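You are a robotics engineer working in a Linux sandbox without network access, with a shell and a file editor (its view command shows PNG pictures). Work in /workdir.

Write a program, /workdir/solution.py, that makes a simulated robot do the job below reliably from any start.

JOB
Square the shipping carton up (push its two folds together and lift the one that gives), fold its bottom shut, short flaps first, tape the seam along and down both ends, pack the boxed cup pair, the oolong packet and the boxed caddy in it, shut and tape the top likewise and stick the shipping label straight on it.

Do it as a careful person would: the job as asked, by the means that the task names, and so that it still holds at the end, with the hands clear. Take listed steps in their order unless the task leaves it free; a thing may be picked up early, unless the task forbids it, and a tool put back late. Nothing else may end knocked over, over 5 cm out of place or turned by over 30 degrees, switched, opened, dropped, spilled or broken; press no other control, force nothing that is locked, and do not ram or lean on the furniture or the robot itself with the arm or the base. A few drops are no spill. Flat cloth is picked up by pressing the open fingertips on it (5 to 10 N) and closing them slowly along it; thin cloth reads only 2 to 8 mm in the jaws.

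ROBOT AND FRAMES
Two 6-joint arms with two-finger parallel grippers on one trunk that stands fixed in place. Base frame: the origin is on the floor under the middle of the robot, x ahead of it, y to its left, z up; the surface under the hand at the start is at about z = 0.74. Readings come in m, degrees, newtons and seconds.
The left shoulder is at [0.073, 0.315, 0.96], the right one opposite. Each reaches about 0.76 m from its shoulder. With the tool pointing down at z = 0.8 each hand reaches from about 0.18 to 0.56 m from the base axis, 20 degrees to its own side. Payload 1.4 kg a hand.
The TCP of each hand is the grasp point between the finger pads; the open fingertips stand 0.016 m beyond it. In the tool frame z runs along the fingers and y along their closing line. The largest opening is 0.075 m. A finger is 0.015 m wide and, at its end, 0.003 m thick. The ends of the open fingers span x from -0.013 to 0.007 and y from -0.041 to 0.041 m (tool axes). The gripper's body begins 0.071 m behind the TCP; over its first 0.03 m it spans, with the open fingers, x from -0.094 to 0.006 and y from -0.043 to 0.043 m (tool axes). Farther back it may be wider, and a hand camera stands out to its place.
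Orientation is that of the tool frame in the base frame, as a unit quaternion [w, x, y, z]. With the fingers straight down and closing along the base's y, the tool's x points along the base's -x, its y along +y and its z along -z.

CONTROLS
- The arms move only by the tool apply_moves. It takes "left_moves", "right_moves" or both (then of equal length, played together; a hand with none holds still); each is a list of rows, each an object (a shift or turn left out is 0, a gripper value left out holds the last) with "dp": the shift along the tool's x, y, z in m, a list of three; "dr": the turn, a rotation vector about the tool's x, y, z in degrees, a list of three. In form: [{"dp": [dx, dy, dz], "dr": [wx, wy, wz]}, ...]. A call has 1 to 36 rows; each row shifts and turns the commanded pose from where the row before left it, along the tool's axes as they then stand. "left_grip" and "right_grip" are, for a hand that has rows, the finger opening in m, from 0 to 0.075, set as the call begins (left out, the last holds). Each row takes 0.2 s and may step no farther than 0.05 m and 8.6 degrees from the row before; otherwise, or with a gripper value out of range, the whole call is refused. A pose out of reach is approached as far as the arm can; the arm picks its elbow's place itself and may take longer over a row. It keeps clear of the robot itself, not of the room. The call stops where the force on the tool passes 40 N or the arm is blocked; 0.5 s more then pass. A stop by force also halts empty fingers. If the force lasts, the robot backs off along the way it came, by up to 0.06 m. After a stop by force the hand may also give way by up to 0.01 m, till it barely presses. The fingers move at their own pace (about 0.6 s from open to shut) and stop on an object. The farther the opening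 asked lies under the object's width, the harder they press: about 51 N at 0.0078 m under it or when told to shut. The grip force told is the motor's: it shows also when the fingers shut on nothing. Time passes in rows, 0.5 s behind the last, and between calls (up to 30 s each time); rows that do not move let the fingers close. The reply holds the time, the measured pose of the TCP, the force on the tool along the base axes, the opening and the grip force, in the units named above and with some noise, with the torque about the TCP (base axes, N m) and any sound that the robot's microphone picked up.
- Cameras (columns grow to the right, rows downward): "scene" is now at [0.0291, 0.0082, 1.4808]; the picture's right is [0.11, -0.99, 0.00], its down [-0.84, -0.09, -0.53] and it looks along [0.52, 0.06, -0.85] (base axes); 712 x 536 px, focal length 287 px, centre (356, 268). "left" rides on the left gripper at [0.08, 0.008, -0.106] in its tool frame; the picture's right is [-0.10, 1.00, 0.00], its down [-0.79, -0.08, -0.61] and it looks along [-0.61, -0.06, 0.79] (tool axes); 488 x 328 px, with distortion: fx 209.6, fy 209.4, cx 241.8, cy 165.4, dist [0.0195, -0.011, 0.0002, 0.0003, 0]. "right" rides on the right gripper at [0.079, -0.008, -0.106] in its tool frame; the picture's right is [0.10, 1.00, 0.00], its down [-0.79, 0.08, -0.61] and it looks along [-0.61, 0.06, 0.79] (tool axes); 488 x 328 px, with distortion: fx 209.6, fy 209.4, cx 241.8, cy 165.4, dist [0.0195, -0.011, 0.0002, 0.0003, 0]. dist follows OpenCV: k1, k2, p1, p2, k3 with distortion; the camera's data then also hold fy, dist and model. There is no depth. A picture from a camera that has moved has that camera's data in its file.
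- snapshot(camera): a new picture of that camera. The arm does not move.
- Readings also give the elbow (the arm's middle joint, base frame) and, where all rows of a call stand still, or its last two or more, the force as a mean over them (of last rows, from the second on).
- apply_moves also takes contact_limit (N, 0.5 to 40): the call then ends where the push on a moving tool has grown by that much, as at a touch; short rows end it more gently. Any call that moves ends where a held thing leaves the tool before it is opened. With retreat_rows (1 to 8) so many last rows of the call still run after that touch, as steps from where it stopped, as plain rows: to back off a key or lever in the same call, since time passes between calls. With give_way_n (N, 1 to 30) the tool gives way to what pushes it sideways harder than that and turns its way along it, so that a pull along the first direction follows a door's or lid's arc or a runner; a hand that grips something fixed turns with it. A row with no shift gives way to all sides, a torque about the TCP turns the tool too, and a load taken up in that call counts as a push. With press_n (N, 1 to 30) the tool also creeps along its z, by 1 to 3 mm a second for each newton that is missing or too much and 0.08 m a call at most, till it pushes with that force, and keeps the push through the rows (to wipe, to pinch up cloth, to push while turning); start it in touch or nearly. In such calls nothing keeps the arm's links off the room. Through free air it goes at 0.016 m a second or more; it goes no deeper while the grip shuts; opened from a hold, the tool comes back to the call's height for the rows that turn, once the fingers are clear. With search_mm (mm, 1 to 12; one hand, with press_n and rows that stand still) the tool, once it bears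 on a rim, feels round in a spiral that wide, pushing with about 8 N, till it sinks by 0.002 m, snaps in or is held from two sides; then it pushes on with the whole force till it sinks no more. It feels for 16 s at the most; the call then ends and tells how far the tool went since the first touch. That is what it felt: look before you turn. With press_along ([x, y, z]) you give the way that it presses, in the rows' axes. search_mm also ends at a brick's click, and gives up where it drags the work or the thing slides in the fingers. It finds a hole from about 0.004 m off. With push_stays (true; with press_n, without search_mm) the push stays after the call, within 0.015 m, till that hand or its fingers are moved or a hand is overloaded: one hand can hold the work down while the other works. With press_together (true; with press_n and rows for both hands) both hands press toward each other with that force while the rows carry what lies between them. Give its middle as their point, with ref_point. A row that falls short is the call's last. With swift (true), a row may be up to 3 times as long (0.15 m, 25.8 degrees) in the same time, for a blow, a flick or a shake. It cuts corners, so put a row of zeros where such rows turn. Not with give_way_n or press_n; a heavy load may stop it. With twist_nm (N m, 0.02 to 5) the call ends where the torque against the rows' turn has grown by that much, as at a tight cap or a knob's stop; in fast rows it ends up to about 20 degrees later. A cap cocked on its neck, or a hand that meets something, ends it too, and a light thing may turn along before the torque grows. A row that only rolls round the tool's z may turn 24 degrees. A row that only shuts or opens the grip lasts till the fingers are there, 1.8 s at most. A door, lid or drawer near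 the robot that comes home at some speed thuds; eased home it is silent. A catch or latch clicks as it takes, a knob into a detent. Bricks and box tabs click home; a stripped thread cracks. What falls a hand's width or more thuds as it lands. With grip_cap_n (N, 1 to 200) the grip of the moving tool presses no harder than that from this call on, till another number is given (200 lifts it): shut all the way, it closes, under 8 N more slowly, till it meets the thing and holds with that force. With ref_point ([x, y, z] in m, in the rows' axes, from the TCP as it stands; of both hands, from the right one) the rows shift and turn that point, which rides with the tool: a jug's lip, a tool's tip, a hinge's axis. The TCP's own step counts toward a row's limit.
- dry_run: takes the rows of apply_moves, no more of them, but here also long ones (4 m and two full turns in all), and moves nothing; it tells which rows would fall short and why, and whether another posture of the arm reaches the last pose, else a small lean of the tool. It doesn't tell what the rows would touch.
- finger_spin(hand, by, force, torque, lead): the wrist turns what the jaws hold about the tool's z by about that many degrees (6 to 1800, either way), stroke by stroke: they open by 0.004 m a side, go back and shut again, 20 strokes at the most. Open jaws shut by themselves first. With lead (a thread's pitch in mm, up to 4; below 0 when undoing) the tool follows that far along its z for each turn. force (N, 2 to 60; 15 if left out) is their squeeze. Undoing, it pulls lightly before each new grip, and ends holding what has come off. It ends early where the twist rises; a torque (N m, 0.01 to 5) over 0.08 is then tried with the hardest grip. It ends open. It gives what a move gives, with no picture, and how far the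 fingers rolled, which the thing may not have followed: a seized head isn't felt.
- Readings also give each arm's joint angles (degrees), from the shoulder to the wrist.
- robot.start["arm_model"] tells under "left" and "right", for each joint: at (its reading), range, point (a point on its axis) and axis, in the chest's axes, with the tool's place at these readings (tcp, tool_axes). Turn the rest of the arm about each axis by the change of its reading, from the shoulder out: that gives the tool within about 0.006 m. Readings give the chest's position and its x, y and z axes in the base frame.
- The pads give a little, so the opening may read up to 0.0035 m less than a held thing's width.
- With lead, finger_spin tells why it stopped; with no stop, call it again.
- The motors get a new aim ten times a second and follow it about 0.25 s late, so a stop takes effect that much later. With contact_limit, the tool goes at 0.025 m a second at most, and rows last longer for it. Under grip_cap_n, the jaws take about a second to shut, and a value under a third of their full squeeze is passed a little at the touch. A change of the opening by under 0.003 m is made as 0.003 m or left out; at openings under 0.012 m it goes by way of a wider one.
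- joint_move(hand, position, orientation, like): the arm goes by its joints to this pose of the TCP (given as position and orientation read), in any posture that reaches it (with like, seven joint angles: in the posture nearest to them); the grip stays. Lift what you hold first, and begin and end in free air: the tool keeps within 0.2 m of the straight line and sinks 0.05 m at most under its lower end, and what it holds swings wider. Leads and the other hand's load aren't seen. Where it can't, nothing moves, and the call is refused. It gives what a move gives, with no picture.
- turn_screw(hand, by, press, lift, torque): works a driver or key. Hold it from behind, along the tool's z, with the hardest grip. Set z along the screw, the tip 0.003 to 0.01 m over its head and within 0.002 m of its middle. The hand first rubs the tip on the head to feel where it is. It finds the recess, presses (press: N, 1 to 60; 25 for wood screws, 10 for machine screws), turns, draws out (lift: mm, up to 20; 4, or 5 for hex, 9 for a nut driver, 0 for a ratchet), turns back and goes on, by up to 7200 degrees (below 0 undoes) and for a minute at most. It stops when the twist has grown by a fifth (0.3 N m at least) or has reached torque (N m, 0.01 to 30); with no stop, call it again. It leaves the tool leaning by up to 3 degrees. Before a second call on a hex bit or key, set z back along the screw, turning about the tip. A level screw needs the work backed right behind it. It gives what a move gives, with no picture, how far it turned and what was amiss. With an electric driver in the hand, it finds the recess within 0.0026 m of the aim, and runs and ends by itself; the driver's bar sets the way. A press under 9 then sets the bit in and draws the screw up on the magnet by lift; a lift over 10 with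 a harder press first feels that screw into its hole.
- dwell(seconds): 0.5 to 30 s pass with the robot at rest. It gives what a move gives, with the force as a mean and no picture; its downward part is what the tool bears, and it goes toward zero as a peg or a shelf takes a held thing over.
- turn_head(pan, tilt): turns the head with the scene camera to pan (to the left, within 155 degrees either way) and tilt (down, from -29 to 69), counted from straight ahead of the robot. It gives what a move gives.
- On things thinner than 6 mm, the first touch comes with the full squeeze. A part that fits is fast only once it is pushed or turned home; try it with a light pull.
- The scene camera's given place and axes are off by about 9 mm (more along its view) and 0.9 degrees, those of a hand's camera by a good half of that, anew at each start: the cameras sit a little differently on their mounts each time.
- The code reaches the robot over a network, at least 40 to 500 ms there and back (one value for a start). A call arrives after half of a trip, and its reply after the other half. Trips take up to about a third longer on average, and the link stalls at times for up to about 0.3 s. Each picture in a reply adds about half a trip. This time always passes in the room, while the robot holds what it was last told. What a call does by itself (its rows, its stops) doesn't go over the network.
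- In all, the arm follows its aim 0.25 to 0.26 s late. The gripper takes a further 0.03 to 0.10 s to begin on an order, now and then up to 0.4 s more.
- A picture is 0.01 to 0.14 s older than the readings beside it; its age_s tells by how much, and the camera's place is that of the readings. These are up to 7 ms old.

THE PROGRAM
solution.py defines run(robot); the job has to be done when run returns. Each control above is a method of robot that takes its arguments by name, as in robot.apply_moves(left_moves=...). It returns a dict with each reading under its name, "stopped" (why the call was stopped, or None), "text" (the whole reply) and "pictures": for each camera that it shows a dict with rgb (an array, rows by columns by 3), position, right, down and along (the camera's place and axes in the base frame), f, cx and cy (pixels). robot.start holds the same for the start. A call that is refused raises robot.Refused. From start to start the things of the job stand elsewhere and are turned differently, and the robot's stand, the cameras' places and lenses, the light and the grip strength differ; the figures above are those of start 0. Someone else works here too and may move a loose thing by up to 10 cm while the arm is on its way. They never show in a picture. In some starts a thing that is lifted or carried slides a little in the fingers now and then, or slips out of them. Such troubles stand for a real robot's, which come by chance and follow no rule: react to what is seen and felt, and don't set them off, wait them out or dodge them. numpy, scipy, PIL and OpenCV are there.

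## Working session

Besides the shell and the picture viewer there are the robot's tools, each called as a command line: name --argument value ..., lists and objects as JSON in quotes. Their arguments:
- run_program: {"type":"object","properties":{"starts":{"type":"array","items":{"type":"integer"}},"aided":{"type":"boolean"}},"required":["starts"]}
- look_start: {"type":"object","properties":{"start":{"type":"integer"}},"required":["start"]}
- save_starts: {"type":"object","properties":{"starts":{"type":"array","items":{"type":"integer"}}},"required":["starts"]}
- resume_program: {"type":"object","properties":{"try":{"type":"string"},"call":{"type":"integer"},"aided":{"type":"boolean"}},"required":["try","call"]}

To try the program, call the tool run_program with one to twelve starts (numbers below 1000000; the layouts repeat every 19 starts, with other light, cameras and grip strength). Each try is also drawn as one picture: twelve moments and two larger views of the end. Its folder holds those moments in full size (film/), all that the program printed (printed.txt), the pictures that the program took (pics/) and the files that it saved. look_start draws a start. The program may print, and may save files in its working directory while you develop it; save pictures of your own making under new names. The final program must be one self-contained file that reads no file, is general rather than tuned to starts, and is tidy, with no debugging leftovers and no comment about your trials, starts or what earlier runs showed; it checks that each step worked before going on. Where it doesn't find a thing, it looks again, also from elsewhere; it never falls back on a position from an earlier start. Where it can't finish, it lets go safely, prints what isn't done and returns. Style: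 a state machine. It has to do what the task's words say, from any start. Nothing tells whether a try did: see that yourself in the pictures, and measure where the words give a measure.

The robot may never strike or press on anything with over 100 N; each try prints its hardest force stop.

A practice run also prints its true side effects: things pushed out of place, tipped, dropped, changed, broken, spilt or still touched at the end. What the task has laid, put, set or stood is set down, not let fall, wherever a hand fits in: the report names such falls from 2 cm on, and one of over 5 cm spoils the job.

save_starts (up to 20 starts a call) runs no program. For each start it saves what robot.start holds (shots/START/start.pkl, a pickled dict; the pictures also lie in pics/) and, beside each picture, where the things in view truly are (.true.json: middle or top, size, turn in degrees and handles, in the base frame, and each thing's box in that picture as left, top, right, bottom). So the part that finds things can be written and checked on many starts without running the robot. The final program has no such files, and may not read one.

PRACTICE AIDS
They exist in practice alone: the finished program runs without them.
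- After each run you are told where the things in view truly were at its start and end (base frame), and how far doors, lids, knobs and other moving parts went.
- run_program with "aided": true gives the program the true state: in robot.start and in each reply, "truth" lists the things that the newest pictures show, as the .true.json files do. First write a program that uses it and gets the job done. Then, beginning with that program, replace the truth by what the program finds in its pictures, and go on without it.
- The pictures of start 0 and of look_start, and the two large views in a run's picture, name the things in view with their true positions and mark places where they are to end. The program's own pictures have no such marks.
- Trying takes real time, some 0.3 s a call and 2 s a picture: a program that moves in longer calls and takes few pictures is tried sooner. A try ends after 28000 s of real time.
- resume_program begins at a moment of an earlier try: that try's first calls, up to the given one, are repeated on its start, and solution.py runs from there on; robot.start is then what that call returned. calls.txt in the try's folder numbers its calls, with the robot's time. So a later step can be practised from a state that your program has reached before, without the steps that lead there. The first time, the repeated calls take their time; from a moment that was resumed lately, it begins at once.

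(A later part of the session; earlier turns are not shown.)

View /workdir/tmp/a.png

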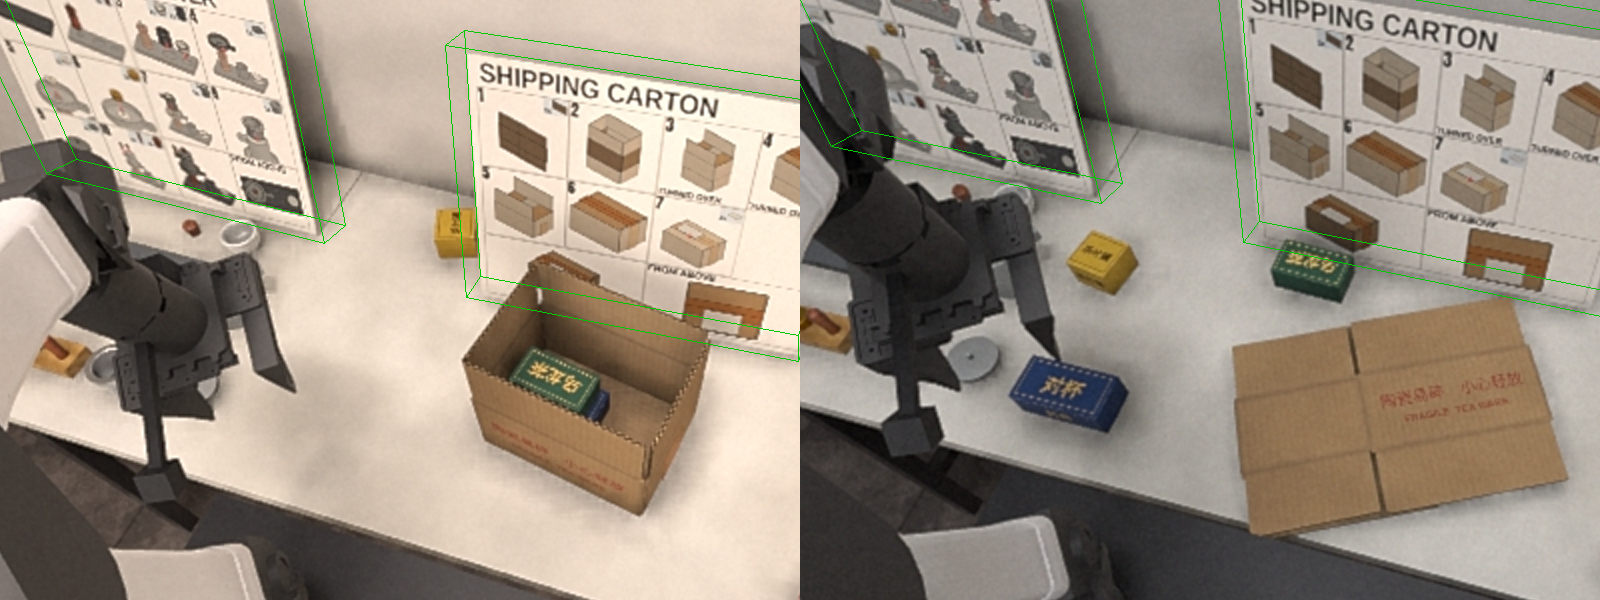

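```bash
cd /workdir; ls; wc src/*; cat src/p1* src/p2*
```

```text
__pycache__
an.sh
build.sh
cal1.py
cal2.py
cal3.py
cal4.py
cap.py
ck.py
ctx.sh
dev.sh
e.py
e1.py
e10.py
e11.py
e12.py
e13.py
e14.py
e15.py
e16.py
e17.py
e18.py
e19.py
e2.py
e20.py
e21.py
e22.py
e23.py
e24.py
e25.py
e26.py
e27.py
e28.py
e29.py
e3.py
e30.py
e31.py
e32.py
e33.py
e34.py
e35.py
e36.py
e37.py
e38.py
e4.py
e5.py
e6.py
e7.py
e8.py
e9.py
ed.py
fit.py
fit2.py
grid.py
hc.py
kin.py
last.sh
lay.py
lg.sh
lib0.py
lib1.py
lib2.py
load.py
m.sh
maps.txt
mk.sh
mock.py
mock2.py
mock3.py
mont.py
pics
po.sh
rect.py
replay.py
runs
sf2.py
sf3.py
sf4.py
sf5.py
sf6.py
sf7.py
sfm.py
shots
show.sh
solution.py
src
start0
t.py
tmp
why.py
   243   1233   8357 src/p1_geometry.py
   274   1658  13890 src/p2_arms.py
   273   1677  13682 src/p3_calib.py
   375   2537  18722 src/p4_things.py
   104    674   5916 src/p5_bench.py
   138    943   5892 src/p6_poses.py
   168   1171   9027 src/p7_plan.py
   377   1938  18555 src/p8_worker.py
   548   2937  28033 src/p9_job.py
   132   1141   8931 src/x_dev.py
  2632  15909 131005 total
"""Set up, pack, tape and label a shipping carton with two arms.

The program first calibrates arms and cameras against each other and maps the table.  A state
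machine (class Job) then works through the steps; each state looks, acts, checks its result and
names the next state.  Lengths are in m, angles in degrees, forces in N.  A pose is a pair
(position, rotation matrix) in the base frame.
"""
import collections
import contextlib
import copy
import itertools
import math
import re

import cv2
import numpy as np
from scipy import ndimage
from scipy.linalg import block_diag
from scipy.sparse.csgraph import connected_components
from scipy.spatial.transform import Rotation

# ---------------------------------------------------------------- geometry

HANDS = ('left', 'right')
SIDE = {'left': 1, 'right': -1}
OTHER = {'left': 'right', 'right': 'left'}
TABLE = .74
EYE = np.eye(3)


class Setback(Exception):
    """A step did not work; the state machine looks again and decides how to go on."""
    weight = 1


class Mishap(Setback):
    """A thing was moved or has slipped, which says little about the step."""
    weight = .3


def vec(*x):
    return np.array(x, float)


def unit(v):
    return np.asarray(v, float) / np.linalg.norm(v)


def sin(a):
    return math.sin(math.radians(a))


def cos(a):
    return math.cos(math.radians(a))


def acos(x):
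    return math.degrees(math.acos(min(1, max(-1, x))))


def wrap(a, period=360):
    return (a + period / 2) % period - period / 2


def Rx(a):
    return vec([1, 0, 0], [0, cos(a), -sin(a)], [0, sin(a), cos(a)])


def Ry(a):
    return vec([cos(a), 0, sin(a)], [0, 1, 0], [-sin(a), 0, cos(a)])


def Rz(a):
    return vec([cos(a), -sin(a), 0], [sin(a), cos(a), 0], [0, 0, 1])


def rotvec(R):
    return Rotation.from_matrix(R).as_rotvec(degrees=True)


def rotmat(v):
    return cv2.Rodrigues(np.radians(v))[0]


def heading(v):
    return math.degrees(math.atan2(v[1], v[0]))


def frame(x, y, yaw, z=0.):
    return vec(x, y, z), Rz(yaw)


def on(F, pose):
    """A pose given in the frame F, in the base frame."""
    return F[0] + F[1] @ pose[0], F[1] @ pose[1]


def inverse(F):
    return -F[1].T @ F[0], F[1].T


def shifted(pose, d):
    return pose[0] + d, pose[1]


def raised(pose, dz):
    return shifted(pose, vec(0, 0, dz))


def blend(a, b, n):
    """n even steps from pose a to pose b."""
    turn = rotvec(a[1].T @ b[1])
    return [(a[0] + (b[0] - a[0]) * k / n, a[1] @ rotmat(turn * k / n)) for k in range(1, n + 1)]


def apart(a, b, step, turn):
    """How far two poses lie apart, in units of a step or a turn."""
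    return max(np.linalg.norm(b[0] - a[0]) / step, acos((np.trace(a[1].T @ b[1]) - 1) / 2) / turn)


def steps(a, b, step, turn):
    return max(1, math.ceil(apart(a, b, step, turn)))


# ---------------------------------------------------------------- arm model

DOWN = np.diag([-1., 1, -1])
TIP = vec(-.003, 0, .016)
WRIST_TO_TCP = vec(.044, 0, .1663)
UPPER_ARM, FOREARM, WRIST_LINK = .264, vec(-.06, 0, .245), .074
LIMITS = vec([-148, 173], [-88, 118], [2, 175], [-88, 88], [2, 178], [-118, 118])
STIFFNESS = vec(80, 80, 80, 10, 10, 10)        # N m per radian


def pointing(azimuth, tilt):
    """Fingers tilted from straight down toward an azimuth, with the camera on the lower side."""
    return Rz(azimuth) @ Ry(-tilt) @ DOWN


def tips(p, R, point=TIP):
    """The TCP's pose that puts a point of the tool (the fingertips) at p."""
    return np.asarray(p, float) - R @ point, R


# Balls (x, y, z, radius) that cover the links.
FINGER = vec(*[(x, y, z, r) for xs, y, z, r in (((.002, -.008), .001, .012, .004),
                                                ((0, -.016, -.032), .004, -.008, .006),
                                                ((-.002, -.027, -.052), .008, -.032, .01),
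                                                ((-.004, -.04, -.075), .014, -.058, .014)) for x in xs])
PALM = vec(*[(x, y, -.082, .019) for x in (-.074, -.04, -.006) for y in (-.028, .028)], (-.044, 0, -.118, .034))
CAMERA_POST = vec((.02, .01, -.118, .012), (.05, .011, -.117, .011), (.088, .012, -.118, .02))
UPPER = vec(*[(0, 0, z, r) for z, r in ((.09, .046), (.15, .048), (.21, .066), (.264, .064))])
FORE = vec(*[(-.06, 0, z, r) for z, r in ((.03, .042), (.1, .034), (.17, .032), (.245, .04))])
WRIST = vec((0, 0, .03, .034), (0, 0, .074, .036), (-.056, 0, .07, .034))


class Chain:
    """The links and joints of one arm."""

    def __init__(self, hand):
        self.side, self.base, self.limits = SIDE[hand], frame(.06, .3 * SIDE[hand], 0, .96), LIMITS

    def links(self, q):
        """Frames of the upper arm, forearm, wrist link and tool."""
        s = self.side
        R1 = self.base[1] @ Rz(-s * q[0])
        p1, R2 = self.base[0] + .02 * R1[:, 0], R1 @ Ry(q[1])
        p2, R3 = p1 + UPPER_ARM * R2[:, 2], R2 @ Ry(q[2])
        p3, R4 = p2 + R3 @ FOREARM, R3 @ Ry(q[3])
        R = R4 @ Rx(-s * q[4]) @ Ry(q[5]) @ Rx(90 * s)
        return (p1, R2), (p2, R3), (p3, R4), (p3 + WRIST_LINK * R4[:, 2] + R @ WRIST_TO_TCP, R)

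    def fk(self, q):
        return self.links(q)[3]

    def ik(self, pose):
        """Joint angles for a pose, and the margin to the nearest limit (degrees, or mm of reach)."""
        s, (p, R) = self.side, on(inverse(self.base), pose)
        w = p - R @ WRIST_TO_TCP
        azimuth = heading(w)
        M = Rz(-azimuth) @ R @ Rx(-90 * s)
        pitch = (heading((-s * M[2, 1], -s * M[0, 1])) + 60) % 360 - 60
        r, z = math.hypot(w[0], w[1]) - .02 - WRIST_LINK * sin(pitch), w[2] - WRIST_LINK * cos(pitch)
        a, b, d = UPPER_ARM, math.hypot(*FOREARM), math.hypot(r, z)
        bend = acos((d * d - a * a - b * b) / (2 * a * b))
        q2 = heading((z, r)) - heading((a + b * cos(bend), b * sin(bend)))
        q3 = bend + heading((FOREARM[2], -FOREARM[0]))
        q = vec(-s * azimuth, q2, q3, pitch - q2 - q3, acos(M[1, 1]), heading((s * M[1, 2], -s * M[1, 0])))
        return q, min((q - self.limits[:, 0]).min(), (self.limits[:, 1] - q).min(), (a + b - d) * 1000)

    def torques(self, q, force, point):
        """Joint torques of a force at a point of the tool."""
        upper, fore, wrist, tool = self.links(q)
        s, centre = self.side, wrist[0] + WRIST_LINK * wrist[1][:, 2]
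        axes = vec(-s * self.base[1][:, 2], upper[1][:, 1], fore[1][:, 1], wrist[1][:, 1], -s * wrist[1][:, 0],
                   -s * tool[1][:, 2])
        places = vec(self.base[0], upper[0], fore[0], wrist[0], centre, centre)
        return (np.cross(tool[0] + tool[1] @ point - places, force) * axes).sum(1)

    def ball_groups(self, q, width):
        """Balls that cover the arm and its hand, in convex groups."""
        upper, fore, wrist, tool = self.links(q)
        finger = FINGER + (0, width / 2, 0, 0)
        return [placed(F, b) for F, b in ((upper, UPPER), (fore, FORE), (wrist, WRIST), (tool, PALM), (tool, finger),
                                          (tool, finger * (1, -1, 1, 1)), (tool, CAMERA_POST * (1, self.side, 1, 1)))]


def placed(F, spheres):
    out = spheres.copy()
    out[:, :3] = F[0] + spheres[:, :3] @ F[1].T
    return out


def box(F, low, high):
    """An obstacle: the box between two corners given in the frame F."""
    low, high = vec(*low), vec(*high)
    return F[0] + F[1] @ (low + high) / 2, F[1], (high - low) / 2


def corners(obstacle):
    centre, axes, half = obstacle
    return centre + vec(*itertools.product((-1, 1), repeat=3)) * half @ axes.T


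class Room:
    """Obstacles: boxes, and perhaps a function that gives the distance of points from further ones."""

    def __init__(self, boxes, field=None):
        self.boxes, self.field = boxes, field
        self.centres, self.axes, self.halves = (np.array(x) for x in zip(*boxes))

    def __add__(self, boxes):
        return Room(self.boxes + boxes, self.field)

    def gap(self, spheres):
        """The least distance of balls from the obstacles."""
        d = np.abs((spheres[None, :, :3] - self.centres[:, None]) @ self.axes) - self.halves[:, None]
        d = (np.sqrt((np.maximum(d, 0) ** 2).sum(2)) + np.minimum(d.max(2), 0)).min(0)
        return ((np.minimum(d, self.field(spheres[:, :3])) if self.field else d) - spheres[:, 3]).min()


def ball_gap(a, b):
    return (np.linalg.norm(a[:, None, :3] - b[None, :, :3], axis=2) - a[:, None, 3] - b[None, :, 3]).min()

# ---------------------------------------------------------------- arm control

BASE = frame(0, 0, 0)
PLATE = box(BASE, (-.2, -.56, .8), (.178, .56, .862))
BODY = Room([PLATE, box(BASE, (-.06, -.028, .8), (.002, .028, 1.6))])
SAG = vec(0, 1.3, .2, 3, 7, 0)                 # degrees that a link droops for each metre of lever
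TABLE_TOP = box(BASE, (-1, -1, 0), (1, 1, TABLE))
REST = vec(-35, -20, 120, 70, 90, 0)


class Arm(Chain):
    """What is known about one arm: where it is meant to be, and how it errs."""

    def __init__(self, name):
        super().__init__(name)
        self.name, self.nominal = name, Chain(name)
        self.offset = np.zeros(6)              # true minus read joint angles
        self.backlash = vec(.18, .03, .03, .02, .07, .03)
        self.friction = vec(.35, 1.3, .95, .9, .85, .85)   # degrees that a joint trails its command
        self.lead = np.zeros(6)                # the way that each joint last turned, -1 to 1
        self.trim = np.zeros(6)
        self.push = np.zeros(3)
        self.point = TIP                       # where on the tool the push acts
        self.load = None                       # balls that cover what the hand holds
        self.weight = 0.                       # the part of its weight that the arm bears
        self.adrift = False                    # whether a stop has left the command known only roughly
        self.read = self.width = self.opening = self.aim = self.command = None

    def error(self, q):
        return self.offset - self.backlash * self.lead + SAG * self.torques(q, (0, 0, -1), (-.04, 0, -.13))

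    @property
    def q(self):
        return self.read + self.error(self.read)

    @property
    def pose(self):
        return self.fk(self.q)

    def balls(self, q=None):
        q = self.q if q is None else q
        held = [] if self.load is None else [placed(self.fk(q), self.load)]
        return np.vstack(self.ball_groups(q, max(self.width, self.opening)) + held)

    def nearest(self, pose_of, units, need=6, span=8):
        """The pose nearest to pose_of(0, 0) that the arm reaches well, clear of the robot's body."""
        best = None
        for i, j in sorted(itertools.product(range(-span, span + 1), repeat=2), key=lambda k: math.hypot(*k)):
            pose = pose_of(i * units[0], j * units[1])
            q, margin = self.ik(pose)
            if margin > 0 and pose[0][0] < .35:
                margin = min(margin, 600 * BODY.gap(np.vstack(self.ball_groups(q, 0)[1:])))
            if margin >= need:
                return pose
            if best is None or margin > best[0]:
                best = margin, pose
        return best[1]

    def rebase(self):
        """Go on from where the arm has come to rest."""
        self.aim, self.command, self.push, self.trim = self.pose, self.nominal.fk(self.read), np.zeros(3), np.zeros(6)

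    def command_for(self, q, before, push):
        """The pose to command so that the arm truly stands at q and pushes as asked."""
        self.lead += (np.sign(q - before) - self.lead) * np.minimum(1, abs(q - before) / .12)
        torques = self.torques(q, push, self.point)
        if self.load is not None:
            torques += self.torques(q, (0, 0, self.weight), self.load[:, :3].mean(0))
        q = q - self.error(q) + self.lead * self.friction + self.trim + np.degrees(torques / STIFFNESS)
        return self.nominal.fk(np.clip(q, LIMITS[:, 0] + .5, LIMITS[:, 1] - .5))


class Arms:
    """Moves both arms to true poses, with feed-forward for friction, backlash and pushes."""

    def __init__(self, robot):
        self.robot = robot
        self.arm = {h: Arm(h) for h in HANDS}
        self.heard, self.stopped = [], None
        self.note(robot.start)
        for arm in self.arm.values():
            arm.opening = arm.width
            arm.rebase()

    def __getitem__(self, hand):
        return self.arm[hand]

    def note(self, reply):
        for h, arm in self.arm.items():
            arm.read, arm.width = np.delete(reply[h + '_joint angles'], 2), reply[h + '_width']
        for sounds in re.findall(r'heard: (.*)', reply['text']):
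            self.heard += re.findall(r'\w+', sounds)
        return reply

    def wait(self, seconds):
        self.note(self.robot.dwell(seconds=seconds))

    def play(self, paths, grip=None, push=None, hold=1, **options):
        """Run equally long lists of poses; pushes are ramped over them.  False if cut short."""
        count, push = len(next(iter(paths.values()))), push or {}
        rows = {h: [self[h].command] for h in paths}
        before = {h: self[h].ik(self[h].aim)[0] for h in paths}
        for k in [*range(count)] + [count - 1] * hold:
            goal = {}
            for h, path in paths.items():
                arm, (q, margin) = self[h], self[h].ik(path[k])
                if margin < -4:
                    raise Setback(f'a pose is out of the {h} arm\'s reach')
                force = arm.push + (push.get(h, arm.push) - arm.push) * (k + 1) / count
                goal[h], before[h] = arm.command_for(q, before[h], force), q
            n = max(steps(rows[h][-1], goal[h], .049, 8.5) for h in paths)
            for h in paths:
                rows[h] += blend(rows[h][-1], goal[h], n)
        for h, path in paths.items():
            self[h].aim, self[h].push = path[-1], vec(*push.get(h, self[h].push))
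            self[h].opening = (grip or {}).get(h, self[h].opening)
        if not options:
            rows = {h: rows.get(h, [self[h].command] * max(map(len, rows.values()))) for h in HANDS}
        for h, width in (grip or {}).items():
            options[h + '_grip'] = float(width)
        return self.send({h: r[1:] for h, r in rows.items()}, options)

    def send(self, rows, options):
        self.stopped = None
        while left := len(next(iter(rows.values()))):
            size, call = math.ceil(left / math.ceil(left / 36)), dict(options)
            for h, path in rows.items():
                call[h + '_moves'] = [{'dp': (a[1].T @ (b[0] - a[0])).tolist(), 'dr': rotvec(a[1].T @ b[1]).tolist()}
                                      for a, b in zip([self[h].command] + path, path[:size])]
                self[h].command = path[size - 1]
            reply = self.note(self.robot.apply_moves(**call))
            self.stopped = reply['stopped'] or ('out of reach' if 'out of reach' in reply['text'] else None)
            if self.stopped:
                for h in rows:
                    self[h].adrift = True
                emptied = re.search(r'in row (\d+) \((\w+) hand\): the held thing', reply['text'])
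                if emptied and self[emptied[2]].load is None:
                    rows = self.rest_of(rows, min(size, int(emptied[1])) - 1)
                    continue
                for h in rows:
                    self[h].rebase()
                if emptied:
                    self[emptied[2]].load = None
                    raise Mishap(f'what the {emptied[2]} hand held has slipped out')
                return False
            rows = {h: path[size:] for h, path in rows.items()}
        return True

    def rest_of(self, rows, k):
        """The rows from the kth on, begun from where the arms have stopped."""
        for h in rows:
            self[h].command = self[h].nominal.fk(self[h].read)
        n = max(steps(self[h].command, path[k], .02, 5) for h, path in rows.items())
        return {h: blend(self[h].command, path[k], n) + path[k + 1:] for h, path in rows.items()}

    def anchor(self, hand):
        """Make the command known again, by a move by joints to where the arm stands."""
        arm = self[hand]
        place, R = arm.nominal.fk(arm.read)
        with contextlib.suppress(self.robot.Refused):
            reply = self.note(self.robot.joint_move(hand=hand, position=place.tolist(), like=np.insert(arm.read, 2, 0).tolist(),
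                                                    orientation=np.roll(Rotation.from_matrix(R).as_quat(), 1).tolist()))
            arm.rebase()
            arm.command, arm.adrift = (place, R), bool(reply['stopped'])

    def go(self, *waypoints, step=.012, turn=6, rows=1, **how):
        """Straight moves through waypoints, each a dict of poses by hand."""
        paths = {h: [self[h].aim] for h in waypoints[0]}
        for way in waypoints:
            n = max(rows, *(steps(paths[h][-1], way[h], step, turn) for h in paths))
            for h, path in paths.items():
                path += blend(path[-1], way[h], n)
        return self.play({h: path[1:] for h, path in paths.items()}, **how)

    def move(self, hand, *poses, grip=None, push=None, **how):
        """The same for one hand; without poses it stays where it is."""
        return self.go(*[{hand: pose} for pose in poses or [self[hand].aim]], grip=None if grip is None else {hand: grip},
                       push=None if push is None else {hand: push}, **how)

    def stay(self, rows=3, grip=None, push=None, **how):
        """Change the grip or the push on the spot."""
        return self.go({h: self[h].aim for h in {**(grip or {}), **(push or {})}}, rows=rows, grip=grip, push=push, **how)

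    def settle(self, *hands):
        """Take out what the joints still lack of their aim."""
        for h in hands:
            arm = self[h]
            error = arm.ik(arm.aim)[0] - arm.q
            error *= abs(error) > (.15, .35, .2, .3, .3, .3)
            arm.trim = np.clip(arm.trim + np.where(error * arm.lead > 0, 1, .5) * error, -1.5, 1.5)
            arm.lead = np.where(error != 0, np.sign(error), arm.lead)
        self.go({h: self[h].aim for h in hands})

    def route(self, hand, goal, room, other, clearance):
        """Joint angles along a free way to the goal (two trees grown toward each other), or None."""
        arm, rng, room = self[hand], np.random.default_rng(0), room + [TABLE_TOP]

        def space(spheres):
            own = 1 if arm.load is None else ball_gap(spheres[-len(arm.load):], spheres[:8])
            return min(room.gap(spheres), BODY.gap(spheres[5:]), ball_gap(spheres, other) - .01, own)

        start = arm.ik(arm.aim)[0]
        ends = [(arm.balls(q), space(arm.balls(q))) for q in (start, goal)]
        if ends[1][1] < -.02:
            return None

        def free(q):
            spheres = arm.balls(q)
            return space(spheres) >= min(clearance, *(g - .003 + .15 * abs(spheres - s).max() for s, g in ends))

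        def line(a, b):
            return np.linspace(a, b, 2 + int(abs((b - a) * (2, 2, 1.5, 1, 1, .7)).max() / 3))[1:]

        def grow(tree, target):
            way = min(tree, key=lambda w: np.linalg.norm(w[-1] - target))
            points = line(way[-1], target)
            reached = list(itertools.takewhile(free, points))
            if reached:
                tree.append(way + [reached[-1]])
            return len(reached) == len(points)

        trees, low = [[[start]], [[goal]]], np.maximum(arm.limits[:, 0] + 1, (-45, -45, 0, -90, 0, -180))
        targets = [goal] + [arm.ik(shifted(arm.fk(q), d))[0] for d in vec((0, 0, .04), (0, 0, .09), (0, 0, .16), (0, .06 * SIDE[hand], .05))
                            for q in (goal, start)]
        for k in range(500):
            target = targets[k] if k < len(targets) else rng.normal((start + goal + REST) / 3, (25, 20, 20, 35, 30, 40))
            grow(trees[k % 2], np.clip(target, low, arm.limits[:, 1] - 1))
            if grow(trees[1 - k % 2], trees[k % 2][-1][-1]):
                stops = trees[0][-1] + trees[1][-1][-2::-1]
                way = [start] + [q for a, b in zip(stops, stops[1:]) for q in line(a, b)]
                for _ in range(40 * (k > 0)):
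                    i, j = sorted(rng.integers(len(way), size=2))
                    short = list(line(way[i], way[j]))
                    if len(short) < j - i - 1 and all(map(free, short[::-3] + short)):
                        way[i + 1:j + 1] = short
                return way
        return None

    def travel(self, goals, room, grip=None, again=True):
        """Bring hands to poses through free air, together where that is safe."""
        for h in goals:
            self[h].opening = (grip or {}).get(h, self[h].opening)
            if self[h].adrift:
                self.anchor(h)
        q = {h: self[h].ik(pose)[0] for h, pose in goals.items()}
        for clearance, order in itertools.product((.018, .011, .005), itertools.permutations(goals)):
            ways, at = {}, {h: self[h].q for h in HANDS}
            for h in order:
                ways[h] = self.route(h, q[h], room, self[OTHER[h]].balls(at[OTHER[h]]), clearance)
                at[h] = q[h]
            if None not in ways.values():
                break
        else:
            raise Setback('there is no free way for the arm')
        legs = [{h: way} for h, way in ways.items()]
        if len(legs) == 2:
            n = max(map(len, ways.values()))
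            both = {h: way + way[-1:] * (n - len(way)) for h, way in ways.items()}
            gaps = [ball_gap(self['left'].balls(a), self['right'].balls(b)) for a, b in zip(both['left'], both['right'])]
            if min(gaps) >= min(.03, gaps[0], gaps[-1]):
                legs = [both]
        for leg in legs:
            for h in leg:
                self[h].trim = np.zeros(6)
            pace = 1 if any(self[h].weight > 2 for h in leg) else 2
            paths = {h: [self[h].fk(x) for x in way[pace:-1:pace] + way[-1:]] for h, way in leg.items()}
            if not self.play(paths, {h: w for h, w in (grip or {}).items() if h in leg}, {h: np.zeros(3) for h in leg}):
                if again and 'the arm was blocked;' in self.stopped:
                    return self.travel(goals, room, grip, False)
                raise Setback('the arm was stopped on its way: ' + self.stopped)

    def park(self, room, hands=HANDS):
        self.travel({h: self[h].fk(REST) for h in hands}, room)
```

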